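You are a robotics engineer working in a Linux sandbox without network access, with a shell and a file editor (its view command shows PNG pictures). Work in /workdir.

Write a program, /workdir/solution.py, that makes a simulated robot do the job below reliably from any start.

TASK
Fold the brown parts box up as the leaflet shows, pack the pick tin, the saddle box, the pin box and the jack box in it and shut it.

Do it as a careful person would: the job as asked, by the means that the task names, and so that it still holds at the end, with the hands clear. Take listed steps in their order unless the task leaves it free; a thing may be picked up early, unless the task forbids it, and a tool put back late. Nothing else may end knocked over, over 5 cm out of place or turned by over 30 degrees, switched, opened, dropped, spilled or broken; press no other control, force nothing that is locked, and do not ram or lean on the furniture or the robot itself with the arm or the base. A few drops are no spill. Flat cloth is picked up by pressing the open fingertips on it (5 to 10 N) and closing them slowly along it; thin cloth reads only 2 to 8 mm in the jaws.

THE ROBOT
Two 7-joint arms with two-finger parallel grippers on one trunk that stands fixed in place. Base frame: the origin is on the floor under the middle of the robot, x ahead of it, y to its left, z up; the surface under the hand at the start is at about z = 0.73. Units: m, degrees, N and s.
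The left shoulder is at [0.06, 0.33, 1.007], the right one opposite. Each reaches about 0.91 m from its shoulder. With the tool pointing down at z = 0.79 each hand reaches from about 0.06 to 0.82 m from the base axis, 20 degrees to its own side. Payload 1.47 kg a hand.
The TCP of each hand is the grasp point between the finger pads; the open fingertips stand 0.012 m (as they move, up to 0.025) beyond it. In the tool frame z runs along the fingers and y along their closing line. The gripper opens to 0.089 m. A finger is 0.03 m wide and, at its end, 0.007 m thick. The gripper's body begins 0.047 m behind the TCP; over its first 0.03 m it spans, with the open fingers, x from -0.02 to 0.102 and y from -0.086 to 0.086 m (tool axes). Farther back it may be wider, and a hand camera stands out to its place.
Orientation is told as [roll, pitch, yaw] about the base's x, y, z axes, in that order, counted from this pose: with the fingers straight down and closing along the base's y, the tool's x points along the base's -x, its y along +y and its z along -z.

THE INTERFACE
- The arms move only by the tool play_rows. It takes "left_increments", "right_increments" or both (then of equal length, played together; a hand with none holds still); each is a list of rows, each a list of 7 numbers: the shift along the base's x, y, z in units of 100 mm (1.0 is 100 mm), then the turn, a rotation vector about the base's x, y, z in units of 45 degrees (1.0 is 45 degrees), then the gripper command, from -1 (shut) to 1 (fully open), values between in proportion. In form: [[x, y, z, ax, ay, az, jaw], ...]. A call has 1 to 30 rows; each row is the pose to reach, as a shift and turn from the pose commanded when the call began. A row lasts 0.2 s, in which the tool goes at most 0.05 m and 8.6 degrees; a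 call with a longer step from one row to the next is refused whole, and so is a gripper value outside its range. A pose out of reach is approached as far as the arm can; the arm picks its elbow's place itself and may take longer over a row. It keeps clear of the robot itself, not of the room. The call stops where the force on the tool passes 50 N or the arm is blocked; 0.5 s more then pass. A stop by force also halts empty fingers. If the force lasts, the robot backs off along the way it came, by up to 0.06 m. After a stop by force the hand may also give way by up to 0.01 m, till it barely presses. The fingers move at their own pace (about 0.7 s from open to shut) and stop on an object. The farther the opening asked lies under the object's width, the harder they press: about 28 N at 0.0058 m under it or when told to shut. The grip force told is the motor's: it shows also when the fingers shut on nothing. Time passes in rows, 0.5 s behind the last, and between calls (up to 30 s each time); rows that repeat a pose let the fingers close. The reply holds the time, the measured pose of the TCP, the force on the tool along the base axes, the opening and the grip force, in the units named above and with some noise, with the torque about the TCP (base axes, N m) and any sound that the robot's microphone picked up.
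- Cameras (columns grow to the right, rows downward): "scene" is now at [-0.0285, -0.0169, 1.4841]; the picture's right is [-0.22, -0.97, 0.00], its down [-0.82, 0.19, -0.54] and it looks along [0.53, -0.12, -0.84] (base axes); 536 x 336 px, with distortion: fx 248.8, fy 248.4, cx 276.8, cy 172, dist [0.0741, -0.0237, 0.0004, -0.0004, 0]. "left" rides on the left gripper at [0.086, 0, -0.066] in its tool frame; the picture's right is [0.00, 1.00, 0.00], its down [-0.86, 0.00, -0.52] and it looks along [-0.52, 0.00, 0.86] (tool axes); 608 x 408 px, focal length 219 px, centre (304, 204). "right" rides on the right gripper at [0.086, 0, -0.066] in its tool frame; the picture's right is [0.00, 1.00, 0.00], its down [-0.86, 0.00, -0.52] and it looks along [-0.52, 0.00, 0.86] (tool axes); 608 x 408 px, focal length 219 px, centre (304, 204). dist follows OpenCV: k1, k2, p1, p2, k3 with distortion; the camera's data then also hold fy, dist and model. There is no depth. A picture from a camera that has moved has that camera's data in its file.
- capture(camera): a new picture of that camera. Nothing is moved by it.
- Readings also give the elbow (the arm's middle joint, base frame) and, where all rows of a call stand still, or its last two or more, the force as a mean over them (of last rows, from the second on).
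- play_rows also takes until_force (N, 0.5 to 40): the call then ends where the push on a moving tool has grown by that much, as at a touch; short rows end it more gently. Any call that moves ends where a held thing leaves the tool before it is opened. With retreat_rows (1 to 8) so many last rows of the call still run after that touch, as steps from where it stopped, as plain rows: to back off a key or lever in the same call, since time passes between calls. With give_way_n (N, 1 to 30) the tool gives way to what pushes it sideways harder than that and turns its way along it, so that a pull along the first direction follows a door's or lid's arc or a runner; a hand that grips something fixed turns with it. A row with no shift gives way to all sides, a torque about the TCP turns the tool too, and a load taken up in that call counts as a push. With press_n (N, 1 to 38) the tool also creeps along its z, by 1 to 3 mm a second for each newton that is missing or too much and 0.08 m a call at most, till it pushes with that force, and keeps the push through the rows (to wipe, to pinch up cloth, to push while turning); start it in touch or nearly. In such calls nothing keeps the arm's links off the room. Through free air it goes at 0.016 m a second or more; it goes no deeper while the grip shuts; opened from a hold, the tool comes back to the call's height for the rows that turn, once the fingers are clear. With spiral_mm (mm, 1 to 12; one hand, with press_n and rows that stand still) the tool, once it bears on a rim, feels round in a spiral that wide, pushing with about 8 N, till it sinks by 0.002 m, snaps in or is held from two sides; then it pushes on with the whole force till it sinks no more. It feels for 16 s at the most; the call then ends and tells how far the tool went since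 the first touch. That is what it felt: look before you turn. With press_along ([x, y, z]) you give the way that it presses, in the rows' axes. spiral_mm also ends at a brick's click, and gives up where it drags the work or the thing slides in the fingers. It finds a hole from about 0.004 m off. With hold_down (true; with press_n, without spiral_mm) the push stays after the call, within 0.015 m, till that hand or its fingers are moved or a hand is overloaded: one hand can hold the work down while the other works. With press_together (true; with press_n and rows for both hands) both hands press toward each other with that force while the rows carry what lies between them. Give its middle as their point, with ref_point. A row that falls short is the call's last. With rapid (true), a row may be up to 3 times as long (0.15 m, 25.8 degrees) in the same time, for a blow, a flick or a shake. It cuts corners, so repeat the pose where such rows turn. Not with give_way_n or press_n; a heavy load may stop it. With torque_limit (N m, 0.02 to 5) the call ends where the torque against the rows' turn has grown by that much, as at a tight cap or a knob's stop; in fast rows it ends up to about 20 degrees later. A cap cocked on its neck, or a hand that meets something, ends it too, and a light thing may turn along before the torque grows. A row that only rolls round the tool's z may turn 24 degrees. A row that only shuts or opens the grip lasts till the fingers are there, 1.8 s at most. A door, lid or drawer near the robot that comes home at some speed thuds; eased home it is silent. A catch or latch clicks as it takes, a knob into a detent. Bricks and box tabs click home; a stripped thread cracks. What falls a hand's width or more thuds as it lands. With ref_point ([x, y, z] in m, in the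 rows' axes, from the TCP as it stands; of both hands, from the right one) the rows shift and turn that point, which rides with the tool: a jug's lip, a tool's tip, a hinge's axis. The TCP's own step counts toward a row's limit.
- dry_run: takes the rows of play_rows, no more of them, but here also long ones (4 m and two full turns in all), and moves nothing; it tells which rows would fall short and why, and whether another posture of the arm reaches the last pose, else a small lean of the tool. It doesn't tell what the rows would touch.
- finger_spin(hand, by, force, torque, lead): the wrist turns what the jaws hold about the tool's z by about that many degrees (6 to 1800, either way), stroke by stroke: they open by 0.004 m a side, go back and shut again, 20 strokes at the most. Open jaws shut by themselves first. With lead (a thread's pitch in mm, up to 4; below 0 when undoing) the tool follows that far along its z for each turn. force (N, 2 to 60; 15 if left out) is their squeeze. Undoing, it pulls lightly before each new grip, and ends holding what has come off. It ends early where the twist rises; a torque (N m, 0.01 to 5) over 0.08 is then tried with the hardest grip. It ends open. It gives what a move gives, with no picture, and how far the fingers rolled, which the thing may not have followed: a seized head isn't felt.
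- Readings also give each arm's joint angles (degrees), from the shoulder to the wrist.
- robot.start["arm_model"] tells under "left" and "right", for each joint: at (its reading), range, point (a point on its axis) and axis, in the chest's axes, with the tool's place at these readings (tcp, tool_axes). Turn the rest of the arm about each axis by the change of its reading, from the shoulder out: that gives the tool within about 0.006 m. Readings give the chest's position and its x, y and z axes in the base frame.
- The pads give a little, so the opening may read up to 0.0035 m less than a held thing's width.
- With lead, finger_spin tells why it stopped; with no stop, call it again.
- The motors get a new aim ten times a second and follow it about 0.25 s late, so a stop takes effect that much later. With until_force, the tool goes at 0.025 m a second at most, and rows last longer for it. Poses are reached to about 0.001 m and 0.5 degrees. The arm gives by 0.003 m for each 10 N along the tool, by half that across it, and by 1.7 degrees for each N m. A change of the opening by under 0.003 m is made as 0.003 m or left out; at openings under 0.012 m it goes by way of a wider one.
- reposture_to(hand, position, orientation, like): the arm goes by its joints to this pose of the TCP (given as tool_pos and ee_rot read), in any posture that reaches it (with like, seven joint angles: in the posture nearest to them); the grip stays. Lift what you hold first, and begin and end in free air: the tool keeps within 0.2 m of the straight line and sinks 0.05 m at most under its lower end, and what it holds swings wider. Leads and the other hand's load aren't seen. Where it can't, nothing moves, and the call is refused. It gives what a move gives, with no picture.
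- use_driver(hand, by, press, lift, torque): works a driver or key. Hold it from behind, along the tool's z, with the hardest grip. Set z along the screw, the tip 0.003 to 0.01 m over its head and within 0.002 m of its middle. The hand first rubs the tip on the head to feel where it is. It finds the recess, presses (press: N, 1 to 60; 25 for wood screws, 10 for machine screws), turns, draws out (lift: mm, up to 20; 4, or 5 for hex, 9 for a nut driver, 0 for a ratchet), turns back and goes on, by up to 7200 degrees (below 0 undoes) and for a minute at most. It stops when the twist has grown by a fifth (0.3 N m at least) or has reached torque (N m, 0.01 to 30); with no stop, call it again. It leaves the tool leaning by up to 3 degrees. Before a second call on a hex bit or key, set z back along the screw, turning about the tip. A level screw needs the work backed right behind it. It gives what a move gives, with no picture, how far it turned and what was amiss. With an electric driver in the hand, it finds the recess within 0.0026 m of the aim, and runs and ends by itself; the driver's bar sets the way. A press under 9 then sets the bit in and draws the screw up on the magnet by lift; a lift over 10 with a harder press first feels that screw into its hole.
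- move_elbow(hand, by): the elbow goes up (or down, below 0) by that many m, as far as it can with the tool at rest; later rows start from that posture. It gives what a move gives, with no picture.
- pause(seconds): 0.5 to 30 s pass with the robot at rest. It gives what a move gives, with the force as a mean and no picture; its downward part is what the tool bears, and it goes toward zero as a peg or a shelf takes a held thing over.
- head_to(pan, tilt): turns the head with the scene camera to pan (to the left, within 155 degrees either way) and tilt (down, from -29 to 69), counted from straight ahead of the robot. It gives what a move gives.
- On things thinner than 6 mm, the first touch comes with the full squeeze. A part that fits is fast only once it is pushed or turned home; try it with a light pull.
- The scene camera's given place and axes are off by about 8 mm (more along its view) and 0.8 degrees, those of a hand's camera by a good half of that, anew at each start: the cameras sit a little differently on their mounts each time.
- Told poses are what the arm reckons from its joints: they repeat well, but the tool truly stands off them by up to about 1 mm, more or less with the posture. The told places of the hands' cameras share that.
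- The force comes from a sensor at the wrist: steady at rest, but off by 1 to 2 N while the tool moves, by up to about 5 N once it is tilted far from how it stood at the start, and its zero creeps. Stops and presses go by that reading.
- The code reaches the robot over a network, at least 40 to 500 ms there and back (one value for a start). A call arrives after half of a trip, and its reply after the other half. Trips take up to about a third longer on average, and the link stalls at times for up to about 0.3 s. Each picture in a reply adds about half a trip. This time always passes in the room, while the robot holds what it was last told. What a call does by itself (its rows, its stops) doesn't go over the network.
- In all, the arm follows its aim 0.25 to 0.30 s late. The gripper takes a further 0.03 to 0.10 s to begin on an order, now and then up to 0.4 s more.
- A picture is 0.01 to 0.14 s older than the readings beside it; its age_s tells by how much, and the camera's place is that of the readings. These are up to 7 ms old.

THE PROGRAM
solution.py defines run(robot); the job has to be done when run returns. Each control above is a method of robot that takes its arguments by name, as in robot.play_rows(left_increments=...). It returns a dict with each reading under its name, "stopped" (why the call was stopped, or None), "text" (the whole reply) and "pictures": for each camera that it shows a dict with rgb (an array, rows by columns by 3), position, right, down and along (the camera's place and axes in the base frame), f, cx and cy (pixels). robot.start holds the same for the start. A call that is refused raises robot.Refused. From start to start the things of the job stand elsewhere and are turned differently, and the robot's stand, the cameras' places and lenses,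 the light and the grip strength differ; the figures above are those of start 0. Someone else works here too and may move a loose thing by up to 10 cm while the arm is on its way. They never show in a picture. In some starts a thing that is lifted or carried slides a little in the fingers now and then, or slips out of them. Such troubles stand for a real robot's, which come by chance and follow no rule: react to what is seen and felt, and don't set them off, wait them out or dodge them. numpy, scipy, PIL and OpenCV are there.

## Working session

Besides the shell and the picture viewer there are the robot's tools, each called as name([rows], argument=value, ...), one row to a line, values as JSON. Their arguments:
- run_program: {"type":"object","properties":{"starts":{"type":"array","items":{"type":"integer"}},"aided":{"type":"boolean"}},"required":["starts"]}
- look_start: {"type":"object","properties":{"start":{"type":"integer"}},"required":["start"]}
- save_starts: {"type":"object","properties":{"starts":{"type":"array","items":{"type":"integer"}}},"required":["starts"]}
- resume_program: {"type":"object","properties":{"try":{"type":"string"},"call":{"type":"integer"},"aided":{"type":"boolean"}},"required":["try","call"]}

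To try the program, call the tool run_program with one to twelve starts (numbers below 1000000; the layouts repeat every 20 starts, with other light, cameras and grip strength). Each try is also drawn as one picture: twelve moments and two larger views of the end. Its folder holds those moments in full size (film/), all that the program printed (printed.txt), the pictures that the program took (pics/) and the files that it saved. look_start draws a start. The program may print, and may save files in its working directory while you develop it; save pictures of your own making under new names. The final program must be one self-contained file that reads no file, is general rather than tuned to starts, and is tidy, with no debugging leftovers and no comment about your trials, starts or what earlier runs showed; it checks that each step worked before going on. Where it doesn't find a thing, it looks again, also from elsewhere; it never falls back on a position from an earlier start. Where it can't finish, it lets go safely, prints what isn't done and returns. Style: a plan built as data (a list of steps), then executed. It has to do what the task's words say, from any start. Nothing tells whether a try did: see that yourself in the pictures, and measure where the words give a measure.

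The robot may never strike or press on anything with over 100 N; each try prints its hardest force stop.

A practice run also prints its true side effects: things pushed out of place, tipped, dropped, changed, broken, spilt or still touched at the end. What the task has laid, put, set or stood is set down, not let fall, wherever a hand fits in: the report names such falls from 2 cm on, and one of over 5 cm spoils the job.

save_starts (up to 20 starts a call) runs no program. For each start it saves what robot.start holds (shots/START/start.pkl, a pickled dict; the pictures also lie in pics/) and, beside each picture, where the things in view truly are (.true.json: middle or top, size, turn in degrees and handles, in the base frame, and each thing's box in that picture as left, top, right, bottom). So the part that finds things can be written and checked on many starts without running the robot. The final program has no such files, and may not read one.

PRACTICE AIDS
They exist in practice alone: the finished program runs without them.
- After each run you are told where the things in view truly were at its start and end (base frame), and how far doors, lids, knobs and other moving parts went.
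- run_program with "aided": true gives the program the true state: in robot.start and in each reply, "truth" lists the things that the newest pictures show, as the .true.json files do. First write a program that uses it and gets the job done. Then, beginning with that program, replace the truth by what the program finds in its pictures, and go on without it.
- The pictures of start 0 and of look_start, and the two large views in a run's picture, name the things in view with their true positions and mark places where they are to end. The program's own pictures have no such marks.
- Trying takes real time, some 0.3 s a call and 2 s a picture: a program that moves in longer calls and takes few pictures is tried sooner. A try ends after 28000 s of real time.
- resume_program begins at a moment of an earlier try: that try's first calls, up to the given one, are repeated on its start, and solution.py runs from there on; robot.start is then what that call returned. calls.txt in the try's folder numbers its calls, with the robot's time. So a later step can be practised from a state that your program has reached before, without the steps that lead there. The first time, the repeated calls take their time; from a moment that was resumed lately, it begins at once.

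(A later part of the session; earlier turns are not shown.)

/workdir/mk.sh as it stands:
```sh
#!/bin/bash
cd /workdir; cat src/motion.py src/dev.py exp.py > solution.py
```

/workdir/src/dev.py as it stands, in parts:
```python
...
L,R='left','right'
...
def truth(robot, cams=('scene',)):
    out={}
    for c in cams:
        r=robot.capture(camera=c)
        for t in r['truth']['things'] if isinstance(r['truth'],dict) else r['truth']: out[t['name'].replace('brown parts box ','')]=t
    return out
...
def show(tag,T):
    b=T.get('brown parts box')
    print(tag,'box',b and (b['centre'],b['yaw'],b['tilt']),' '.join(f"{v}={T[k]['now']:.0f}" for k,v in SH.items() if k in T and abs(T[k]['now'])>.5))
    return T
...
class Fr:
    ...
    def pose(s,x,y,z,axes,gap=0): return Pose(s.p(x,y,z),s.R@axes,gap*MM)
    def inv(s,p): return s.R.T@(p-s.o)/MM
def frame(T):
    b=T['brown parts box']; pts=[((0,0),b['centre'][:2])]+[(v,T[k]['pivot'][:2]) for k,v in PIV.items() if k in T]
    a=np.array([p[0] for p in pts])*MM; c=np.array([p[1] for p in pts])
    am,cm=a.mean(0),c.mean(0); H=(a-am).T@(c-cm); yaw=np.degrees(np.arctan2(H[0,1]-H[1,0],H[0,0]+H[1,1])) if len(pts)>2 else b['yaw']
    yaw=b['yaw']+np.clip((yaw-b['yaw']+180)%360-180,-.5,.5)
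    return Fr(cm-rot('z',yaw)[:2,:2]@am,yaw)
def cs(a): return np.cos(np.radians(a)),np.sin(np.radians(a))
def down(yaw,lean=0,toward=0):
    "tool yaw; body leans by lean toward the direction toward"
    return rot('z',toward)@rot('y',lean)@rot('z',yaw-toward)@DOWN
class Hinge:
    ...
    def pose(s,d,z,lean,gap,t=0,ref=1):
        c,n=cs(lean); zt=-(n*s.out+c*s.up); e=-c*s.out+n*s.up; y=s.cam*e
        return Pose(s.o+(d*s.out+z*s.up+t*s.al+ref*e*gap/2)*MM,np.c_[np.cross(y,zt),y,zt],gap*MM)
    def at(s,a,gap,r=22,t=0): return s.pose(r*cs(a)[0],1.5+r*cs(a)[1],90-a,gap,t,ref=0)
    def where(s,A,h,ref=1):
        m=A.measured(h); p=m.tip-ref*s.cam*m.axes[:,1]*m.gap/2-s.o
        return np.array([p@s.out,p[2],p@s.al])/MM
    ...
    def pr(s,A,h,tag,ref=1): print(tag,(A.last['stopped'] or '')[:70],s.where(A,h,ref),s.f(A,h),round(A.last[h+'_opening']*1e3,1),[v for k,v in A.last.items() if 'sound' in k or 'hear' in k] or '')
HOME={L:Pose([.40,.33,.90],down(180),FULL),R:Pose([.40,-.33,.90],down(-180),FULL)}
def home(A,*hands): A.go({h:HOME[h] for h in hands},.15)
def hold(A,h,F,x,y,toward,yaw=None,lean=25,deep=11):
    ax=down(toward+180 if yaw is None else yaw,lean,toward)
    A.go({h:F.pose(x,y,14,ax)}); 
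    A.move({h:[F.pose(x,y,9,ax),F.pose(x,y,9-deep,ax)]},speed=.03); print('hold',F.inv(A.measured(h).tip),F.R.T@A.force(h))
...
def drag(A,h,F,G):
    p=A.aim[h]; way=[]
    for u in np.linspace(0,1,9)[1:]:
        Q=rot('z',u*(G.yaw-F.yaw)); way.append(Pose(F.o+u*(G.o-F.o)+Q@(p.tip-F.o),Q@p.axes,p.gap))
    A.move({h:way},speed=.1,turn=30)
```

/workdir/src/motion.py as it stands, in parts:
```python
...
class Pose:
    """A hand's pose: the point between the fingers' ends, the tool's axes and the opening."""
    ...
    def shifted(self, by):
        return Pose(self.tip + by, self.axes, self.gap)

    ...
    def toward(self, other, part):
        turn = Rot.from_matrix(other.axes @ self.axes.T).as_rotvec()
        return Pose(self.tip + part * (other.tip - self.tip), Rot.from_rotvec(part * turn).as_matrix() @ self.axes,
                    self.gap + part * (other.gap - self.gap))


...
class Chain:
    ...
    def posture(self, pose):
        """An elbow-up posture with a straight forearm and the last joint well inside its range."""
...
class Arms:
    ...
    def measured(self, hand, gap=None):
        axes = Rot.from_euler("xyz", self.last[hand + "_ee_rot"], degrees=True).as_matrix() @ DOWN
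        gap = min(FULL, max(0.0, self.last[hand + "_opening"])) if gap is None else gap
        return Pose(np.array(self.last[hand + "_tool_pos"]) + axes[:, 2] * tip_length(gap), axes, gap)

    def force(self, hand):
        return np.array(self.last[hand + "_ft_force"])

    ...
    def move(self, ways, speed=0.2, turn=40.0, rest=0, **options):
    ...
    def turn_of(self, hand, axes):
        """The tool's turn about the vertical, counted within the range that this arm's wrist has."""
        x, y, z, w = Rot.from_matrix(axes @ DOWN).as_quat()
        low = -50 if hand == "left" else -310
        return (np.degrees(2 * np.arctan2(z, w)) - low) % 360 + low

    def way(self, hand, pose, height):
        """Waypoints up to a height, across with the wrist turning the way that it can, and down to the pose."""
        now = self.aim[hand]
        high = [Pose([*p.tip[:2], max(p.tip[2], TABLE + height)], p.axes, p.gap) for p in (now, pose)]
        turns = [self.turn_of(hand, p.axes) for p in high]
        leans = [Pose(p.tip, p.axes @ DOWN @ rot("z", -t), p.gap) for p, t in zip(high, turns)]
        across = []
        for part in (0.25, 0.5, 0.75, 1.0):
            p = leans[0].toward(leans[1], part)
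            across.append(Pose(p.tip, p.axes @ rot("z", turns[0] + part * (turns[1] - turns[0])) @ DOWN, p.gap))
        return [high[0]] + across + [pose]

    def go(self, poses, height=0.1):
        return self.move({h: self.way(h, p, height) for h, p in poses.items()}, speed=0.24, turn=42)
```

resume_program(try="018_start0", call=17, aided=true)

```text
start 0: the program ran to its end; ended at 92 s after 34 calls; force stops 0; side effects: none; picture: runs/019_start0/film.png
truly, at the start (base frame, m): brown parts box middle [0.424, 0.0, 0.731], turned -104.0 degrees; pick tin middle [0.458, -0.197, 0.738], turned 12.0 degrees; brown parts box inside top [0.425, -0.001, 0.733], turned -104.0 degrees; saddle box middle [0.362, -0.173, 0.738], turned 10.0 degrees; pin box middle [0.55, -0.21, 0.738], turned -13.0 degrees; jack box middle [0.416, -0.293, 0.739], turned -17.0 degrees; brown parts box left side middle [0.45, 0.108, 0.731], turned to 0.0 degrees (shut 90.0, open 0.0); brown parts box left back ear middle [0.541, 0.085, 0.731], turned to 0.0 degrees (shut 90.0, open 0.0); brown parts box back wall middle [0.515, -0.022, 0.731], turned to -0.0 degrees (shut 90.0, open 0.0); brown parts box left front ear middle [0.358, 0.13, 0.731], turned to -0.0 degrees (shut 90.0, open 0.0); brown parts box front wall middle [0.332, 0.022, 0.731], turned to -0.0 degrees (shut 90.0, open 0.0); brown parts box wall top middle [0.305, 0.029, 0.731], turned to -0.0 degrees (shut 90.0, open 0.0); thumb nut middle [0.508, -0.572, 0.896], turned -90.0 degrees; brown parts box left lid wing middle [0.627, 0.053, 0.731], turned to 0.0 degrees (shut 90.0, open 0.0); brown parts box lid middle [0.601, -0.044, 0.731], turned to -0.0 degrees (shut 90.0, open 0.0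); brown parts box right side middle [0.397, -0.108, 0.731], turned to 0.0 degrees (shut 90.0, open 0.0)
truly, at the end (base frame, m): brown parts box middle [0.422, 0.02, 0.732], turned -91.0 degrees; pick tin middle [0.329, -0.421, 0.738], turned 0.0 degrees; brown parts box inside top [0.424, 0.019, 0.733], turned -91.0 degrees; saddle box middle [0.33, -0.341, 0.738], turned 0.0 degrees; pin box middle [0.419, -0.401, 0.738], turned 0.0 degrees; jack box middle [0.416, -0.293, 0.739], turned -17.0 degrees; brown parts box right side middle [0.421, -0.085, 0.748], turned to 43.0 degrees (shut 90.0, open 0.0); brown parts box right front ear middle [0.326, -0.084, 0.748], turned to 0.1 degrees (shut 90.0, open 0.0); brown parts box right back ear middle [0.514, -0.086, 0.748], turned to 0.1 degrees (shut 90.0, open 0.0); brown parts box front wall middle [0.329, 0.021, 0.732], turned to 0.1 degrees (shut 90.0, open 0.0); brown parts box back wall middle [0.516, 0.018, 0.732], turned to 0.0 degrees (shut 90.0, open 0.0); brown parts box wall top middle [0.301, 0.021, 0.732], turned to -0.0 degrees (shut 90.0, open 0.0); brown parts box right lid wing middle [0.606, -0.083, 0.732], turned to 0.2 degrees (shut 90.0, open 0.0); brown parts box inner wall middle [0.273, 0.021, 0.732], turned to -0.0 degrees (shut 90.0, open 0.0); brown parts box lid middle [0.605, 0.017, 0.732], turned to -0.0 degrees (shut 90.0, open 0.0); brown parts box left side middle [0.423, 0.123, 0.749], turned to 46.7 degrees (shut 90.0, open 0.0)
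truly, parts that move: brown parts box left side turns from 90 (shut) to 0 (open) degrees: 0 at the start, 0 to 89.2 on the way, 46.7 at the end; brown parts box left back ear turns from 90 (shut) to 0 (open) degrees: 0 at the start, 0 to 0 on the way, 0 at the end; brown parts box back wall turns from 90 (shut) to 0 (open) degrees: -0 at the start, -0 to 0.1 on the way, 0 at the end; brown parts box left front ear turns from 90 (shut) to 0 (open) degrees: -0 at the start, -0 to -0 on the way, -0 at the end; brown parts box front wall turns from 90 (shut) to 0 (open) degrees: -0 at the start, -0 to 0.1 on the way, 0.1 at the end; brown parts box wall top turns from 90 (shut) to 0 (open) degrees: -0 at the start, -0 to -0 on the way, -0 at the end; brown parts box left lid wing turns from 90 (shut) to 0 (open) degrees: 0 at the start, 0 to 0 on the way, 0 at the end; brown parts box lid turns from 90 (shut) to 0 (open) degrees: -0 at the start, -0 to -0 on the way, -0 at the end
hold [-0.9 -0.   9.5] [ 5.7 -5.  23.3]
table  [55.3  0.4  0.6] [0.3 3.9 1.3] 49.7 
load  [49.2  0.6  0.9] [12.6  0.2 -0.2] 51.6 
lift  [40.  28.6 -0.7] [10.3  2.4  2.2] 51.2 
in  [41.1  5.9  0.1] [ 4.4  0.3 -0.9] 24.1 
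grip  [ 9.7 22.2  0.3] [4.3 4.1 1.6] 3.2 
moved box ([0.42, 0.019, 0.731], -91.0, 0) LS=47
hold [0.5 0.9 8.4] [-4.2 -5.9 24. ]
table  [55.2  1.2 -0.5] [ 0.5  5.9 -1.2] 50.4 
load  [48.4  0.8 -1.1] [11.   2.9 -0.6] 52.4 
lift  [39.6 27.9 -0. ] [10.6  2.4 -1. ] 52.0 
in  [40.5  6.  -0.3] [ 3.5 -0.5  0.1] 24.4 
grip  [ 8.1 22.9 -1.1] [ 3.2  5.7 -2.4] 2.9 
two box ([0.422, 0.02, 0.732], -91.0, 0) LS=47 RS=43
time 36.73657011985779
```

```bash
cd /workdir && cat > exp.py <<'E'
def run(robot):
    A=Arms(robot); t0=time.time()
    F=frame(truth(robot))
    H={L:Hinge(F,(-86.5,0),(-1,0),cam=1),R:Hinge(F,(86.5,0),(1,0),cam=-1)}
    def P(h,d,z,l=15): return H[h].pose(d,z,l,0,ref=0)
    A.go({h:P(h,58,22) for h in H},.07)
    path=[(12,28),(-6,26),(-18,25)]
    for end in ([(-27,21)],[(-27,21),(-32,15)],[(-27,21),(-33,10)]):
        A.move({h:[P(h,*p) for p in path+end] for h in H},speed=.05)
        for h in H: H[h].pr(A,h,'press',0)
        show('held',truth(robot))
        A.move({h:[P(h,*p) for p in path[::-1]+[(50,26)]] for h in H},speed=.08)
        show('rel',truth(robot))
    print('time',time.time()-t0)
E
./mk.sh
```

```text
(no output)
```

resume_program(try="019_start0", call=51, aided=true)

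```text
start 0: the program ran to its end; ended at 109 s after 14 calls; force stops 0; side effects: none; picture: runs/020_start0/film.png
truly, at the start (base frame, m): brown parts box middle [0.424, 0.0, 0.731], turned -104.0 degrees; pick tin middle [0.458, -0.197, 0.738], turned 12.0 degrees; brown parts box inside top [0.425, -0.001, 0.733], turned -104.0 degrees; saddle box middle [0.362, -0.173, 0.738], turned 10.0 degrees; pin box middle [0.55, -0.21, 0.738], turned -13.0 degrees; jack box middle [0.416, -0.293, 0.739], turned -17.0 degrees; brown parts box left side middle [0.45, 0.108, 0.731], turned to 0.0 degrees (shut 90.0, open 0.0); brown parts box left back ear middle [0.541, 0.085, 0.731], turned to 0.0 degrees (shut 90.0, open 0.0); brown parts box back wall middle [0.515, -0.022, 0.731], turned to -0.0 degrees (shut 90.0, open 0.0); brown parts box left front ear middle [0.358, 0.13, 0.731], turned to -0.0 degrees (shut 90.0, open 0.0); brown parts box front wall middle [0.332, 0.022, 0.731], turned to -0.0 degrees (shut 90.0, open 0.0); brown parts box wall top middle [0.305, 0.029, 0.731], turned to -0.0 degrees (shut 90.0, open 0.0); thumb nut middle [0.508, -0.572, 0.896], turned -90.0 degrees; brown parts box left lid wing middle [0.627, 0.053, 0.731], turned to 0.0 degrees (shut 90.0, open 0.0); brown parts box lid middle [0.601, -0.044, 0.731], turned to -0.0 degrees (shut 90.0, open 0.0); brown parts box right side middle [0.397, -0.108, 0.731], turned to 0.0 degrees (shut 90.0, open 0.0)
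truly, at the end (base frame, m): brown parts box middle [0.426, 0.02, 0.732], turned -91.0 degrees; pick tin middle [0.329, -0.421, 0.738], turned 0.0 degrees; brown parts box inside top [0.427, 0.02, 0.733], turned -91.0 degrees; saddle box middle [0.33, -0.341, 0.738], turned 0.0 degrees; pin box middle [0.419, -0.401, 0.738], turned 0.0 degrees; jack box middle [0.416, -0.293, 0.739], turned -17.0 degrees; brown parts box right side middle [0.425, -0.071, 0.756], turned to 79.4 degrees (shut 90.0, open 0.0); brown parts box left side middle [0.427, 0.111, 0.756], turned to 79.8 degrees (shut 90.0, open 0.0); brown parts box left front ear middle [0.332, 0.113, 0.756], turned to -1.3 degrees (shut 90.0, open 0.0); brown parts box right front ear middle [0.33, -0.07, 0.756], turned to -0.3 degrees (shut 90.0, open 0.0); brown parts box right back ear middle [0.518, -0.072, 0.756], turned to -0.4 degrees (shut 90.0, open 0.0); brown parts box left back ear middle [0.52, 0.111, 0.755], turned to -1.3 degrees (shut 90.0, open 0.0); brown parts box front wall middle [0.332, 0.021, 0.732], turned to 0.1 degrees (shut 90.0, open 0.0); brown parts box back wall middle [0.519, 0.019, 0.732], turned to -0.0 degrees (shut 90.0, open 0.0); brown parts box wall top middle [0.304, 0.022, 0.732], turned to 0.0 degrees (shut 90.0, open 0.0); brown parts box right lid wing middle [0.61, -0.082, 0.732], turned to 0.3 degrees (shut 90.0, open 0.0)
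truly, parts that move: brown parts box left side turns from 90 (shut) to 0 (open) degrees: 0 at the start, 0 to 143.3 on the way, 79.8 at the end; brown parts box left back ear turns from 90 (shut) to 0 (open) degrees: 0 at the start, -9.8 to 0 on the way, -1.3 at the end; brown parts box back wall turns from 90 (shut) to 0 (open) degrees: -0 at the start, -0 to 0.2 on the way, -0 at the end; brown parts box left front ear turns from 90 (shut) to 0 (open) degrees: -0 at the start, -9.8 to -0 on the way, -1.3 at the end; brown parts box front wall turns from 90 (shut) to 0 (open) degrees: -0 at the start, -0 to 0.1 on the way, 0.1 at the end; brown parts box wall top turns from 90 (shut) to 0 (open) degrees: -0 at the start, -0 to -0 on the way, 0 at the end; brown parts box left lid wing turns from 90 (shut) to 0 (open) degrees: 0 at the start, 0 to 0 on the way, 0 at the end; brown parts box lid turns from 90 (shut) to 0 (open) degrees: -0 at the start, -0 to -0 on the way, -0 at the end
press  [-19.9  22.7  -0.8] [14.1  6.7  1.7] 0.0 
press  [-20.9  21.6   0.6] [13.6  5.  -1.8] 0.0 
held box ([0.424, 0.021, 0.731], -91.0, 0) LS=139 RS=139 LFE=-4 RFE=-3 LBE=-4
rel box ([0.424, 0.02, 0.732], -91.0, 0) LS=71 RS=70 LFE=-1 RFE=-1 LBE=-1 RBE=-1
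press  [-21.5  21.7  -1.4] [23.4 17.9  4.4] 0.0 
press  [-22.   20.3   1.4] [24.3 20.  -6.4] 0.0 
held box ([0.425, 0.021, 0.731], -91.0, 0) LS=142 RS=142 LFE=-7 RFE=-7 LBE=-7
rel box ([0.424, 0.021, 0.732], -91.0, 0) LS=76 RS=76 LFE=-1 RFE=-1 LBE=-1 RBE=-1
press  [-22.2  21.1  -1.2] [25.7 27.7  9.4] 0.0 
press  [-23.   19.5   1.1] [ 27.1  29.6 -10. ] 0.0 
held box ([0.426, 0.021, 0.731], -91.0, 0) LS=143 RS=143 LFE=-10 RFE=-9 LBE=-10
rel box ([0.426, 0.02, 0.732], -91.0, 0) LS=80 RS=79 LFE=-1 LBE=-1
time 12.146420240402222
```

```bash
cd /workdir
tail -15 runs/020_start0/calls.txt | tr '\n' ';'
cat >> src/dev.py <<'E'
def ears(A,h,F,sy,lean=15,top=138):
    ax=down(90*sy+180,lean,90*sy)
    for sx in (-1,1):
        def pin(a,r,far):
            c,n=cs(a); return F.pose(sx*(93-r*n*.95+(-13 if far else 13)),sy*(65.6+r*c+11),16,ax)
        A.go({h:pin(-15,45,0)},.075)
        way=[pin(a,44,0) for a in (0,30,60,85)]+[pin(a,36,1) for a in (100,120,top)]
        A.move({h:way},speed=.07); print('ear',F.inv(A.measured(h).tip),F.R.T@A.force(h)); show('',truth(A.robot))
        A.move({h:way[-2:-5:-1]},speed=.1)
E
cat > exp.py <<'E'
def run(robot):
    A=Arms(robot); t0=time.time()
    F=frame(truth(robot))
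    H=Hinge(F,(86.5,0),(1,0),cam=-1)
    A.go({L:HOME[L],R:H.at(75,30,60)},.08); A.move({R:[H.at(75,30),H.at(75,0),H.at(85,0)]})
    G=Fr((.48,.02),0); drag(A,R,F,G); H=Hinge(G,(86.5,0),(1,0),cam=-1)
    A.move({R:[H.at(72,0),H.at(72,30),H.at(72,30,70)]})
    F=frame(show('turned',truth(robot)))
    home(A,R)
    hold(A,R,F,0,0,-90,lean=20); ears(A,L,F,1); home(A,L,R)
    hold(A,L,F,0,0,90,lean=20); ears(A,R,F,-1); home(A,R)
    show('ears',truth(robot,('scene','right')))
    print('time',time.time()-t0)
E
./mk.sh
```

```text
51 91.5 s capture;52 91.7 s capture;53 94.3 s play_rows;54 96.9 s play_rows;55 97.0 s capture;56 99.0 s play_rows;57 99.1 s capture;58 101.7 s play_rows;59 101.8 s capture;60 104.1 s play_rows;61 104.1 s capture;62 107.0 s play_rows;63 107.0 s capture;64 109.3 s play_rows;65 109.3 s capture;
```

resume_program(try="020_start0", call=57, aided=true)

```text
start 0: the program ran to its end; ended at 145 s after 31 calls; force stops 0; side effects: parts box is still touched; picture: runs/021_start0/film.png
truly, at the start (base frame, m): brown parts box middle [0.424, 0.0, 0.731], turned -104.0 degrees; pick tin middle [0.458, -0.197, 0.738], turned 12.0 degrees; brown parts box inside top [0.425, -0.001, 0.733], turned -104.0 degrees; saddle box middle [0.362, -0.173, 0.738], turned 10.0 degrees; pin box middle [0.55, -0.21, 0.738], turned -13.0 degrees; jack box middle [0.416, -0.293, 0.739], turned -17.0 degrees; brown parts box left side middle [0.45, 0.108, 0.731], turned to 0.0 degrees (shut 90.0, open 0.0); brown parts box left back ear middle [0.541, 0.085, 0.731], turned to 0.0 degrees (shut 90.0, open 0.0); brown parts box back wall middle [0.515, -0.022, 0.731], turned to -0.0 degrees (shut 90.0, open 0.0); brown parts box left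 front ear middle [0.358, 0.13, 0.731], turned to -0.0 degrees (shut 90.0, open 0.0); brown parts box front wall middle [0.332, 0.022, 0.731], turned to -0.0 degrees (shut 90.0, open 0.0); brown parts box wall top middle [0.305, 0.029, 0.731], turned to -0.0 degrees (shut 90.0, open 0.0); thumb nut middle [0.508, -0.572, 0.896], turned -90.0 degrees; brown parts box left lid wing middle [0.627, 0.053, 0.731], turned to 0.0 degrees (shut 90.0, open 0.0); brown parts box lid middle [0.601, -0.044, 0.731], turned to -0.0 degrees (shut 90.0, open 0.0); brown parts box right side middle [0.397, -0.108, 0.731], turned to 0.0 degrees (shut 90.0, open 0.0)
truly, at the end (base frame, m): brown parts box middle [0.544, -0.023, 0.731], turned -4.0 degrees; brown parts box inside top [0.544, -0.022, 0.733], turned -4.0 degrees; saddle box middle [0.33, -0.341, 0.738], turned 0.0 degrees; jack box middle [0.416, -0.293, 0.739], turned -17.0 degrees; brown parts box left side middle [0.449, -0.016, 0.755], turned to 70.8 degrees (shut 90.0, open 0.0); brown parts box left back ear middle [0.457, 0.076, 0.755], turned to 1.3 degrees (shut 90.0, open 0.0); brown parts box back wall middle [0.551, 0.07, 0.731], turned to 0.2 degrees (shut 90.0, open 0.0); brown parts box left front ear middle [0.442, -0.111, 0.755], turned to -0.9 degrees (shut 90.0, open 0.0); brown parts box left lid wing middle [0.457, 0.169, 0.732], turned to 0.0 degrees (shut 90.0, open 0.0); brown parts box lid middle [0.557, 0.159, 0.732], turned to -0.1 degrees (shut 90.0, open 0.0); brown parts box front wall middle [0.537, -0.117, 0.732], turned to 0.0 degrees (shut 90.0, open 0.0); brown parts box right side middle [0.639, -0.03, 0.755], turned to 69.8 degrees (shut 90.0, open 0.0); brown parts box right back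 ear middle [0.646, 0.063, 0.754], turned to -0.8 degrees (shut 90.0, open 0.0); brown parts box wall top middle [0.535, -0.145, 0.732], turned to 0.0 degrees (shut 90.0, open 0.0); brown parts box right front ear middle [0.632, -0.125, 0.754], turned to -0.8 degrees (shut 90.0, open 0.0); brown parts box inner wall middle [0.533, -0.172, 0.732], turned to -0.0 degrees (shut 90.0, open 0.0)
truly, parts that move: brown parts box left side turns from 90 (shut) to 0 (open) degrees: 0 at the start, 0 to 139.2 on the way, 70.8 at the end; brown parts box left back ear turns from 90 (shut) to 0 (open) degrees: 0 at the start, -3.7 to 1.3 on the way, 1.3 at the end; brown parts box back wall turns from 90 (shut) to 0 (open) degrees: -0 at the start, -0.1 to 0.2 on the way, 0.2 at the end; brown parts box left front ear turns from 90 (shut) to 0 (open) degrees: -0 at the start, -3.7 to -0 on the way, -0.9 at the end; brown parts box front wall turns from 90 (shut) to 0 (open) degrees: -0 at the start, -0 to 0.1 on the way, 0 at the end; brown parts box wall top turns from 90 (shut) to 0 (open) degrees: -0 at the start, -0 to -0 on the way, 0 at the end; brown parts box left lid wing turns from 90 (shut) to 0 (open) degrees: 0 at the start, 0 to 0 on the way, 0 at the end; brown parts box lid turns from 90 (shut) to 0 (open) degrees: -0 at the start, -0.1 to -0 on the way, -0.1 at the end
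turned box ([0.481, 0.019, 0.732], 0.0, 0) LS=70 RS=70 RFE=-1 RBE=-1
STOP 112 row 3 (row 3: joint 4 at its end (1 is at the shoulder); short by 0.013 m and 3.0 degrees)
STOP 114 row 2 (row 2: joint 4 at its end (1 is at the shoulder); short by 0.004 m and 4.0 degrees)
STOP 115 row 2 (row 2: joint 4 at its end (1 is at the shoulder); short by 0.005 m and 3.0 degrees)
hold [ 95.9 -14.2 145.3] [ 0.4  0.1 -0.4]
ear [-56.9  50.3  15.6] [0.6 0.5 0.3]
 box ([0.542, -0.022, 0.732], -4.0, 0) LS=71 RS=70 LFE=-1 RFE=-1 LBE=1 RBE=-1
ear [57.9 50.2 16.1] [0.7 0.4 0.2]
 box ([0.542, -0.022, 0.732], -4.0, 0) LS=71 RS=70 LFE=-1 RFE=-1 LBE=1 RBE=-1
STOP 132 row 4 (row 4: joint 4 at its end (1 is at the shoulder); short by 0.03 m and 6.0 degrees)
hold [ 1.6 -0.3  7.2] [-3.2  3.1 16.4]
STOP 138 row 2 (row 2: joint 4 at its end (1 is at the shoulder); short by 0.012 m and 7.0 degrees)
STOP 139 row 1 (row 1: joint 4 at its end (1 is at the shoulder); short by 0.012 m and 6.0 degrees)
ear [ 94.1 -16.3 149.9] [0.  0.  0.4]
 box ([0.544, -0.023, 0.731], -4.0, 0) LS=71 RS=70 LFE=-1 RFE=-1 LBE=1 RBE=-1
STOP 140 row 1 (row 1: joint 4 at its end (1 is at the shoulder); short by 0.009 m and 6.0 degrees)
STOP 141 row 2 (row 2: joint 4 at its end (1 is at the shoulder); short by 0.005 m and 4.0 degrees)
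STOP 142 row 1 (row 1: joint 4 at its end (1 is at the shoulder); short by 0.005 m and 4.0 degrees)
ear [ 97.3 -19.6 144.6] [ 0.   0.  -0.1]
 box ([0.544, -0.023, 0.731], -4.0, 0) LS=71 RS=70 LFE=-1 RFE=-1 LBE=1 RBE=-1
STOP 143 row 1 (row 1: joint 4 at its end (1 is at the shoulder); short by 0.005 m and 4.0 degrees)
STOP 144 row 2 (row 2: joint 4 at its end (1 is at the shoulder); short by 0.044 m and 7.0 degrees)
ears box ([0.544, -0.023, 0.731], -4.0, 0) LS=71 RS=70 LFE=-1 RFE=-1 LBE=1 RBE=-1
time 22.601855278015137
```

```bash
cd /workdir && cat > t1.py <<'E'
exec(open('src/motion.py').read()); exec(open('src/dev.py').read())
s=pickle.load(open('shots/0/start.pkl','rb'))
class Rb: start=s
A=Arms(Rb)
np.set_printoptions(precision=3)
for h in (L,R):
    c=A.chain[h]; print(h,np.degrees(c.limits).tolist())
    print(c.points, c.spin)
c=A.chain[R]
for p in (HOME[R],HOME[R].shifted([0,0,.05]),Pose([.577,0,.875],down(-90),.03),Pose([.577,0,.755],down(-90),.03),Pose([.48,.02,.74],down(90,20,-90),0),Pose([.48,.02,.83],down(90,20,-90),0)):
    q=c.posture(p); print(p.tip,None if q is None else q.round(0))
E
python3 t1.py
```

```text
left [[-175.0, 175.0], [-116.00000000000001, 118.00000000000001], [-175.0, 175.0], [-3.0000000000000004, 181.0], [-175.0, 175.0], [-95.0, 178.0], [-175.0, 175.0]]
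[[0.06  0.33  1.007]
 [0.06  0.33  1.007]
 [0.072 0.323 1.3  ]
 [0.114 0.293 1.298]
 [0.398 0.094 1.243]
 [0.398 0.094 1.243]
 [0.46  0.05  1.146]] [[ 0.     0.    -1.   ]
 [ 0.488  0.873  0.   ]
 [-0.04   0.022 -0.999]
 [ 0.574  0.819 -0.005]
 [-0.759  0.535  0.371]
 [ 0.575  0.818 -0.   ]
 [ 0.     0.     1.   ]]
right [[-175.0, 175.0], [-116.00000000000001, 118.00000000000001], [-175.0, 175.0], [-3.0000000000000004, 181.0], [-175.0, 175.0], [-95.0, 178.0], [-175.0, 175.0]]
[[ 0.06  -0.33   1.007]
 [ 0.06  -0.33   1.007]
 [-0.018 -0.168  1.239]
 [ 0.029 -0.175  1.26 ]
 [ 0.361 -0.285  1.298]
 [ 0.361 -0.285  1.298]
 [ 0.43  -0.316  1.201]] [[ 0.     0.     1.   ]
 [ 0.9    0.436  0.   ]
 [-0.268  0.552  0.79 ]
 [ 0.325  0.823 -0.465]
 [ 0.908 -0.409 -0.088]
 [ 0.411  0.912 -0.001]
 [ 0.    -0.001 -1.   ]]
[ 0.4  -0.33  0.9 ] [  0. -21.  -0. 148.   0.  54.   0.]
[ 0.4  -0.33  0.95] [  0. -25.  -0. 142.   0.  63.   0.]
[0.577 0.    0.875] [ 32.  31.   0.  86.  -0.  63. -57.]
[0.577 0.    0.755] [ 32.  40.   1.  91.  -0.  48. -57.]
[0.48 0.02 0.74] [ 30.  27.   7. 121.  34.  23.  95.]
[0.48 0.02 0.83] [ 32.  16.   3. 121.  28.  35. 103.]
```

View /workdir/runs/021_start0/film.png

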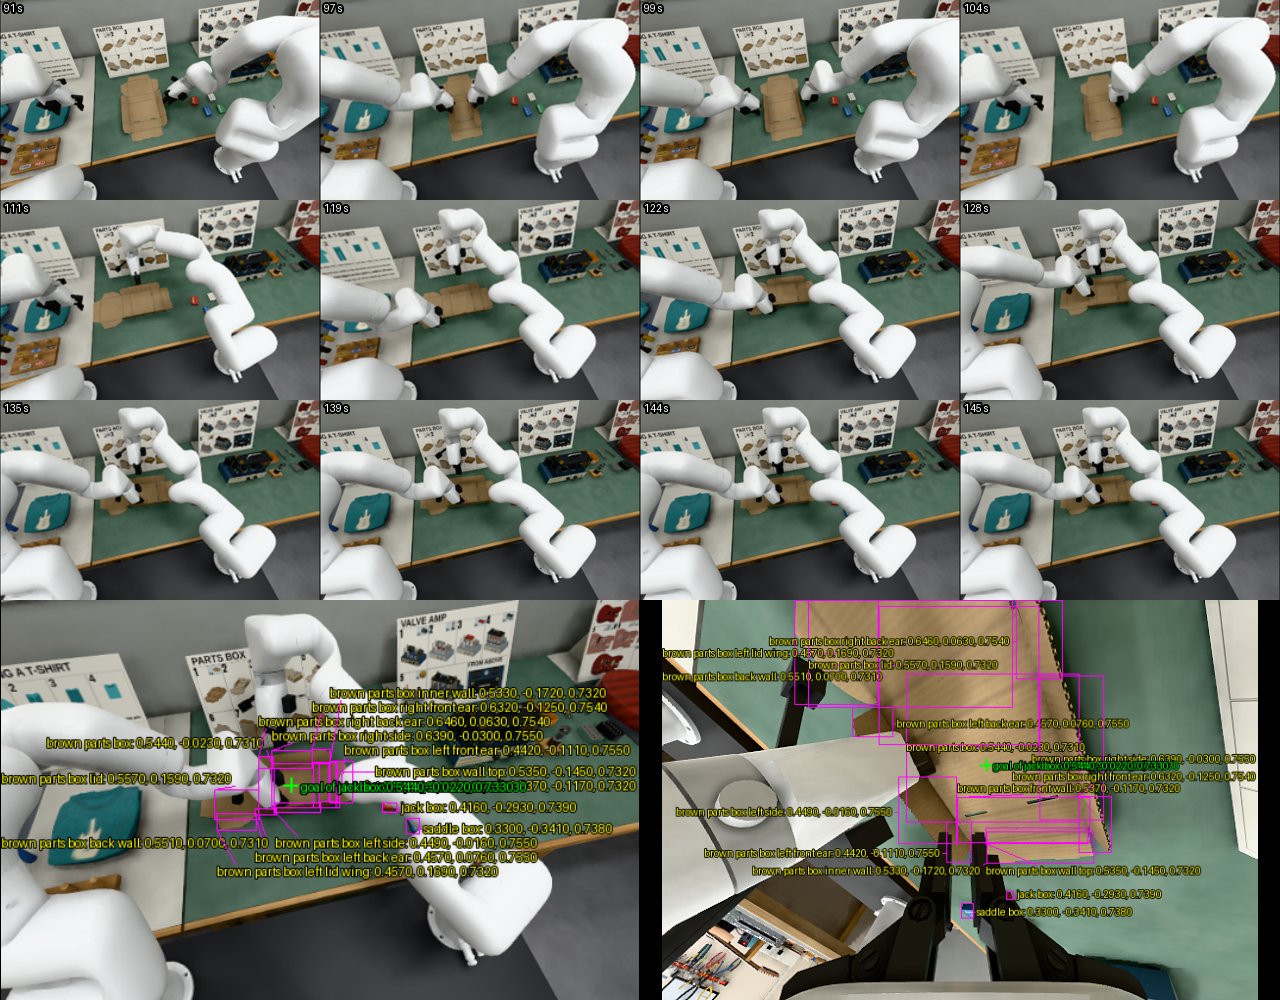

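```bash
cd /workdir && sed -i 's/G=Fr((.48,.02),0)/G=Fr((.45,.02),0)/; s/A.move({R:\[H.at(72,0),H.at(72,30),H.at(72,30,70)\]})/A.move({R:[H.at(78,0),H.at(78,30),H.pose(12,65,0,30,ref=0)]})/' exp.py && ./mk.sh
```

```text
(no output)
```

resume_program(try="020_start0", call=57, aided=true)

```text
start 0: the program ran to its end; ended at 161 s after 31 calls; force stops 1, the hardest at 50 N; side effects: parts box is still touched; picture: runs/022_start0/film.png
truly, at the start (base frame, m): brown parts box middle [0.424, 0.0, 0.731], turned -104.0 degrees; pick tin middle [0.458, -0.197, 0.738], turned 12.0 degrees; brown parts box inside top [0.425, -0.001, 0.733], turned -104.0 degrees; saddle box middle [0.362, -0.173, 0.738], turned 10.0 degrees; pin box middle [0.55, -0.21, 0.738], turned -13.0 degrees; jack box middle [0.416, -0.293, 0.739], turned -17.0 degrees; brown parts box left side middle [0.45, 0.108, 0.731], turned to 0.0 degrees (shut 90.0, open 0.0); brown parts box left back ear middle [0.541, 0.085, 0.731], turned to 0.0 degrees (shut 90.0, open 0.0); brown parts box back wall middle [0.515, -0.022, 0.731], turned to -0.0 degrees (shut 90.0, open 0.0); brown parts box left front ear middle [0.358, 0.13, 0.731], turned to -0.0 degrees (shut 90.0, open 0.0); brown parts box front wall middle [0.332, 0.022, 0.731], turned to -0.0 degrees (shut 90.0, open 0.0); brown parts box wall top middle [0.305, 0.029, 0.731], turned to -0.0 degrees (shut 90.0, open 0.0); thumb nut middle [0.508, -0.572, 0.896], turned -90.0 degrees; brown parts box left lid wing middle [0.627, 0.053, 0.731], turned to 0.0 degrees (shut 90.0, open 0.0); brown parts box lid middle [0.601, -0.044, 0.731], turned to -0.0 degrees (shut 90.0, open 0.0); brown parts box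 right side middle [0.397, -0.108, 0.731], turned to 0.0 degrees (shut 90.0, open 0.0)
truly, at the end (base frame, m): brown parts box middle [0.487, 0.06, 0.731], turned 7.0 degrees; pick tin middle [0.329, -0.421, 0.738], turned 0.0 degrees; brown parts box inside top [0.487, 0.061, 0.733], turned 7.0 degrees; saddle box middle [0.33, -0.341, 0.738], turned 0.0 degrees; pin box middle [0.419, -0.401, 0.738], turned 0.0 degrees; jack box middle [0.416, -0.293, 0.739], turned -17.0 degrees; brown parts box left side middle [0.393, 0.047, 0.755], turned to 71.1 degrees (shut 90.0, open 0.0); brown parts box left front ear middle [0.413, -0.045, 0.757], turned to 16.4 degrees (shut 90.0, open 0.0); brown parts box front wall middle [0.499, -0.033, 0.732], turned to 0.3 degrees (shut 90.0, open 0.0); brown parts box wall top middle [0.503, -0.061, 0.732], turned to -0.0 degrees (shut 90.0, open 0.0); brown parts box left back ear middle [0.408, 0.125, 0.763], turned to 71.0 degrees (shut 90.0, open 0.0); brown parts box inner wall middle [0.506, -0.088, 0.732], turned to -0.0 degrees (shut 90.0, open 0.0); brown parts box back wall middle [0.475, 0.153, 0.731], turned to 0.0 degrees (shut 90.0, open 0.0); brown parts box right side middle [0.582, 0.072, 0.754], turned to 67.0 degrees (shut 90.0, open 0.0); brown parts box right front ear middle [0.595, -0.022, 0.754], turned to -0.8 degrees (shut 90.0, open 0.0); brown parts box right back ear middle [0.549, 0.144, 0.764], turned to 68.4 degrees (shut 90.0, open 0.0)
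truly, parts that move: brown parts box left side turns from 90 (shut) to 0 (open) degrees: 0 at the start, 0 to 80.1 on the way, 71.1 at the end; brown parts box left back ear turns from 90 (shut) to 0 (open) degrees: 0 at the start, -0.8 to 140.8 on the way, 71 at the end; brown parts box back wall turns from 90 (shut) to 0 (open) degrees: -0 at the start, -0.1 to 0.1 on the way, 0 at the end; brown parts box left front ear turns from 90 (shut) to 0 (open) degrees: -0 at the start, -1.6 to 25.5 on the way, 16.4 at the end; brown parts box front wall turns from 90 (shut) to 0 (open) degrees: -0 at the start, -0 to 0.5 on the way, 0.3 at the end; brown parts box wall top turns from 90 (shut) to 0 (open) degrees: -0 at the start, -0 to -0 on the way, -0 at the end; brown parts box left lid wing turns from 90 (shut) to 0 (open) degrees: 0 at the start, 0 to 0 on the way, 0 at the end; brown parts box lid turns from 90 (shut) to 0 (open) degrees: -0 at the start, -0 to -0 on the way, -0 at the end
turned box ([0.451, 0.019, 0.732], 0.0, 0) LS=70 RS=70 RFE=-1 LBE=-1 RBE=-1
hold [1.3 1.7 8.2] [-6.3 -4.4 21.1]
ear [-56.7  49.6  16.9] [1.3 0.6 0.5]
 box ([0.452, 0.02, 0.731], 0.0, 0) LS=69 RS=70 LFE=-1 RFE=-1 LBE=141 RBE=-1
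ear [57.4 49.7 16.4] [0.3 0.7 0.5]
 box ([0.452, 0.02, 0.731], 0.0, 0) LS=67 RS=70 LFE=-1 RFE=-1 LBE=71 RBE=137
hold [ 1.6 -0.9  7.4] [-5.3  3.7 20.1]
STOP 146 stopped in row 15 (right hand): the force on the tool passed its limit at 50 N (the readings are from after the stop); the commanded pose is now the m
ear [-56.9 -50.   16. ] [-0.3 -0.3 -0.5]
 box ([0.486, 0.06, 0.731], 7.0, 0) LS=80 RS=67 LFE=26 RFE=-1 LBE=71 RBE=68
ear [ 57.  -50.7  15.6] [-0.3 -0.5 -0.2]
 box ([0.487, 0.06, 0.731], 7.0, 0) LS=71 RS=67 LFE=16 RFE=-1 LBE=71 RBE=68
ears box ([0.487, 0.06, 0.731], 7.0, 0) LS=71 RS=67 LFE=16 RFE=-1 LBE=71 RBE=68
time 33.5960373878479
```

View /workdir/runs/022_start0/film.png

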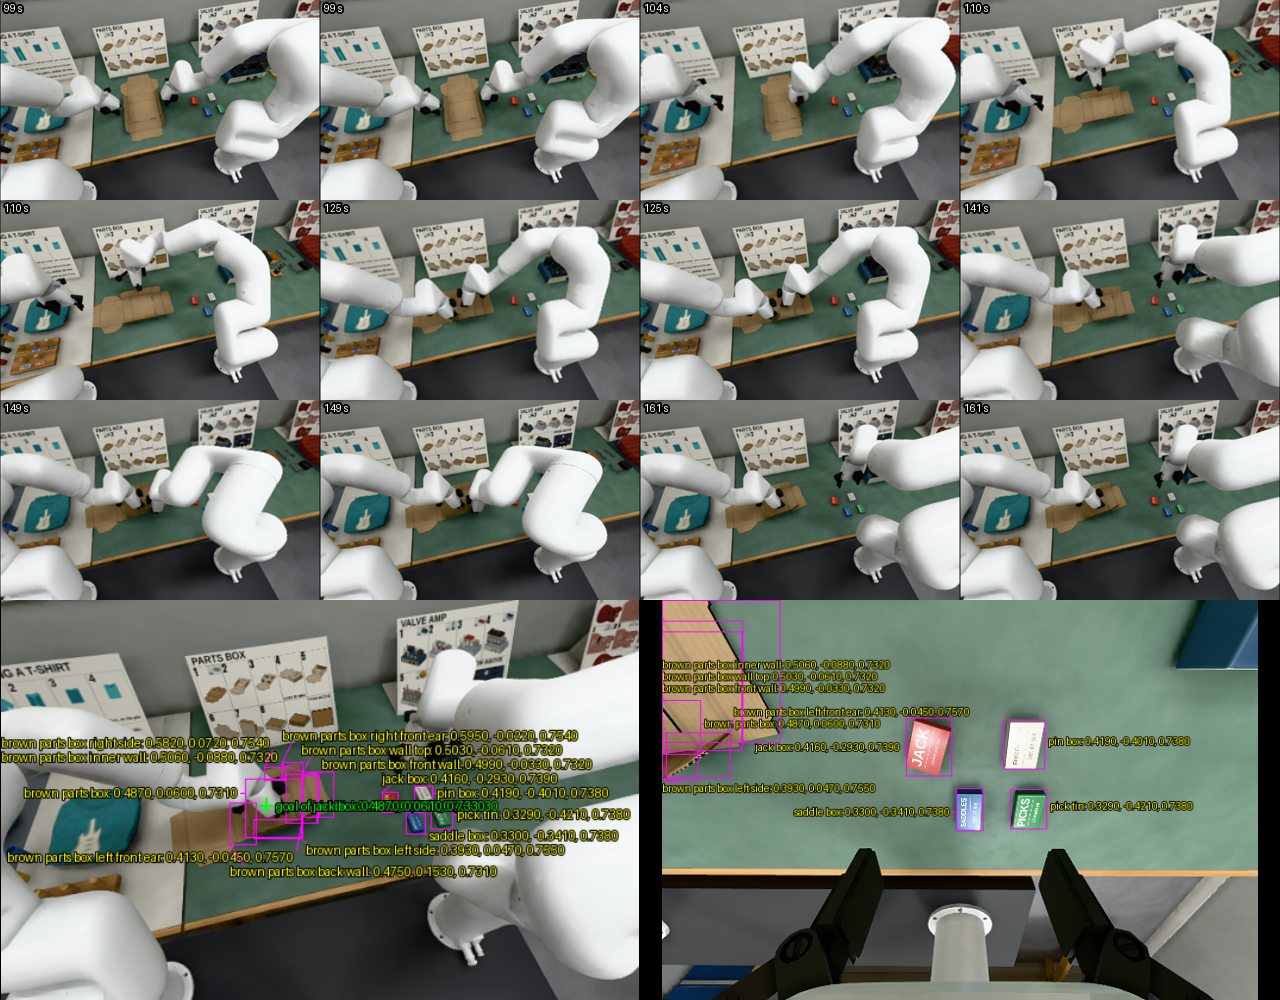

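```bash
cd /workdir && tail -n +58 runs/022_start0/calls.txt | tr '\n' ';' | sed 's/play_rows/p/g'; ls runs/022_start0/film
```

```text
58 99.2 s capture;59 102.0 s p;60 104.5 s p;61 108.3 s p;62 110.3 s p;63 110.3 s capture;64 114.0 s p;65 117.6 s p;66 118.8 s p;67 122.4 s p;68 125.2 s p;69 125.3 s capture;70 126.7 s p;71 128.9 s p;72 131.8 s p;73 131.8 s capture;74 133.3 s p;75 137.3 s p;76 141.1 s p;77 142.4 s p;78 146.3 s p;79 149.3 s p;80 149.3 s capture;81 150.8 s p;82 153.0 s p;83 155.8 s p;84 155.9 s capture;85 157.3 s p;86 161.1 s p;87 161.2 s capture;88 161.3 s capture;00_99s.png
01_99s.png
02_104s.png
03_110s.png
04_110s.png
05_125s.png
06_125s.png
07_141s.png
08_149s.png
09_149s.png
10_161s.png
11_161s.png
```

```bash
cd /workdir && python3 - <<'E'
s=open('src/motion.py').read()
s=s.replace("return [high[0]] + across + [pose]","return [high[0], high[0]] + across + [across[-1], high[1].toward(pose, 0.5), high[1].toward(pose, 0.8), pose]")
open('src/motion.py','w').write(s)
s=open('src/dev.py').read()
s=s.replace("pin(-15,45,0)","pin(-28,45,0)")
open('src/dev.py','w').write(s)
E
cat > exp.py <<'E'
def run(robot):
    A=Arms(robot); t0=time.time()
    F=frame(truth(robot))
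    hold(A,L,F,0,8,90,lean=25); ears(A,R,F,-1)
    H=Hinge(F,(0,-69.1),(0,-1),cam=-1); h=R; t=0
    print(A.turn_of(R,H.pose(0,0,0,0).axes))
    w=103; l0=5; g=50
    A.go({h:H.pose(w+8,20,l0,g,t)},.09); A.move({h:[H.pose(w+8,8,l0,g,t),H.pose(w+8,-2,l0,g,t)]},speed=.04); z0=H.where(A,h)[1]; H.pr(A,h,'table')
    A.move({h:[H.pose(w+4,z0,l0,g,t),H.pose(w-6,z0,l0,g,t)]},speed=.03); H.pr(A,h,'load')
    def arc(a,r,lean,gap,under=1.2): return H.pose(r*cs(a)[0]+under*cs(a)[1],z0+1.2+r*cs(a)[1]-under*cs(a)[0],lean,gap,t)
    for a in (8,16,24):
        A.move({h:[arc(b,w-6,l0+b*1.3,g) for b in (a-4,a)]},speed=.04); H.pr(A,h,'lift'); show('',truth(robot))
    A.move({h:[arc(24,w+12,38,g),H.pose(w+8,z0+3,38,24,t)]},speed=.06); show('',truth(robot))
    A.move({h:H.pose(w-14,z0+3,38,24,t)},speed=.04); H.pr(A,h,'in'); show('',truth(robot))
    print('time',time.time()-t0)
E
./mk.sh
```

```text
(no output)
```

resume_program(try="022_start0", call=75, aided=true)

```text
start 0: the program ran to its end; ended at 177 s after 24 calls; force stops 0; side effects: parts box is still touched; parts box inner is still touched; picture: runs/023_start0/film.png
truly, at the start (base frame, m): brown parts box middle [0.424, 0.0, 0.731], turned -104.0 degrees; pick tin middle [0.458, -0.197, 0.738], turned 12.0 degrees; brown parts box inside top [0.425, -0.001, 0.733], turned -104.0 degrees; saddle box middle [0.362, -0.173, 0.738], turned 10.0 degrees; pin box middle [0.55, -0.21, 0.738], turned -13.0 degrees; jack box middle [0.416, -0.293, 0.739], turned -17.0 degrees; brown parts box left side middle [0.45, 0.108, 0.731], turned to 0.0 degrees (shut 90.0, open 0.0); brown parts box left back ear middle [0.541, 0.085, 0.731], turned to 0.0 degrees (shut 90.0, open 0.0); brown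 parts box back wall middle [0.515, -0.022, 0.731], turned to -0.0 degrees (shut 90.0, open 0.0); brown parts box left front ear middle [0.358, 0.13, 0.731], turned to -0.0 degrees (shut 90.0, open 0.0); brown parts box front wall middle [0.332, 0.022, 0.731], turned to -0.0 degrees (shut 90.0, open 0.0); brown parts box wall top middle [0.305, 0.029, 0.731], turned to -0.0 degrees (shut 90.0, open 0.0); thumb nut middle [0.508, -0.572, 0.896], turned -90.0 degrees; brown parts box left lid wing middle [0.627, 0.053, 0.731], turned to 0.0 degrees (shut 90.0, open 0.0); brown parts box lid middle [0.601, -0.044, 0.731], turned to -0.0 degrees (shut 90.0, open 0.0); brown parts box right side middle [0.397, -0.108, 0.731], turned to 0.0 degrees (shut 90.0, open 0.0)
truly, at the end (base frame, m): brown parts box middle [0.454, 0.016, 0.731], turned -1.0 degrees; pick tin middle [0.329, -0.421, 0.738], turned 0.0 degrees; brown parts box inside top [0.454, 0.018, 0.733], turned -1.0 degrees; saddle box middle [0.33, -0.341, 0.738], turned 0.0 degrees; pin box middle [0.419, -0.401, 0.738], turned 0.0 degrees; jack box middle [0.416, -0.293, 0.739], turned -17.0 degrees; brown parts box inner wall middle [0.452, -0.133, 0.732], turned to 0.4 degrees (shut 90.0, open 0.0); brown parts box wall top middle [0.452, -0.106, 0.732], turned to 0.3 degrees (shut 90.0, open 0.0); brown parts box back wall middle [0.456, 0.11, 0.731], turned to 0.1 degrees (shut 90.0, open 0.0); brown parts box front wall middle [0.453, -0.078, 0.732], turned to 0.1 degrees (shut 90.0, open 0.0); brown parts box left back ear middle [0.384, 0.092, 0.764], turned to 71.2 degrees (shut 90.0, open 0.0); brown parts box right back ear middle [0.528, 0.09, 0.764], turned to 69.0 degrees (shut 90.0, open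 0.0); brown parts box right side middle [0.551, 0.014, 0.754], turned to 66.8 degrees (shut 90.0, open 0.0); brown parts box left side middle [0.358, 0.018, 0.754], turned to 67.2 degrees (shut 90.0, open 0.0); brown parts box left front ear middle [0.383, -0.058, 0.765], turned to 70.8 degrees (shut 90.0, open 0.0); brown parts box right front ear middle [0.524, -0.061, 0.765], turned to 69.8 degrees (shut 90.0, open 0.0)
truly, parts that move: brown parts box left side turns from 90 (shut) to 0 (open) degrees: 0 at the start, 0 to 70.9 on the way, 67.2 at the end; brown parts box left back ear turns from 90 (shut) to 0 (open) degrees: 0 at the start, -0.8 to 140.8 on the way, 71.2 at the end; brown parts box back wall turns from 90 (shut) to 0 (open) degrees: -0 at the start, -0 to 0.1 on the way, 0.1 at the end; brown parts box left front ear turns from 90 (shut) to 0 (open) degrees: -0 at the start, -0.9 to 139.7 on the way, 70.8 at the end; brown parts box front wall turns from 90 (shut) to 0 (open) degrees: -0 at the start, -0 to 11.2 on the way, 0.1 at the end; brown parts box wall top turns from 90 (shut) to 0 (open) degrees: -0 at the start, -0 to 11.1 on the way, 0.3 at the end; brown parts box left lid wing turns from 90 (shut) to 0 (open) degrees: 0 at the start, 0 to 0 on the way, 0 at the end; brown parts box lid turns from 90 (shut) to 0 (open) degrees: -0 at the start, -0.1 to -0 on the way, -0.1 at the end
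hold [1.2 8.2 8.5] [-5.7  4.4 23.4]
ear [-57.1 -49.6  16. ] [ 0.8 -0.1  0.4]
 box ([0.453, 0.014, 0.731], -1.0, 0) LS=70 RS=67 LFE=140 RFE=-1 LBE=71 RBE=69
ear [ 57.5 -49.   16. ] [ 0.1 -0.4 -0.1]
 box ([0.453, 0.014, 0.731], -1.0, 0) LS=67 RS=71 LFE=71 RFE=139 LBE=71 RBE=69
-181.0
table  [110.9   0.2   0.1] [ 1.4  7.8 -1.9] 50.4 
load  [102.3   0.8   0.9] [8.1 4.2 0.1] 51.2 
lift  [100.9  12.5   0.9] [ 7.6  0.2 -0.3] 51.2 
 box ([0.453, 0.014, 0.731], -1.0, 0) LS=67 RS=67 LFE=71 RFE=70 LBE=71 RBE=69 FW=4 WT=3 IW=3
lift  [97.9 26.3  1.3] [6.3 0.2 0. ] 50.8 
 box ([0.454, 0.014, 0.731], -1.0, 0) LS=67 RS=67 LFE=71 RFE=70 LBE=71 RBE=69 FW=8 WT=7 IW=6
lift  [92.8 38.9  1.4] [6.6 0.6 1.1] 50.8 
 box ([0.454, 0.014, 0.731], -1.0, 0) LS=67 RS=67 LFE=71 RFE=70 LBE=71 RBE=69 FW=11 WT=11 IW=10
 box ([0.454, 0.014, 0.731], -1.0, 0) LS=67 RS=67 LFE=71 RFE=70 LBE=71 RBE=69
in  [99.8  3.7  1.3] [15.2  9.1 -2.2] 25.2 
 box ([0.454, 0.016, 0.731], -1.0, 0) LS=67 RS=67 LFE=71 RFE=70 LBE=71 RBE=69
time 24.342483282089233
```

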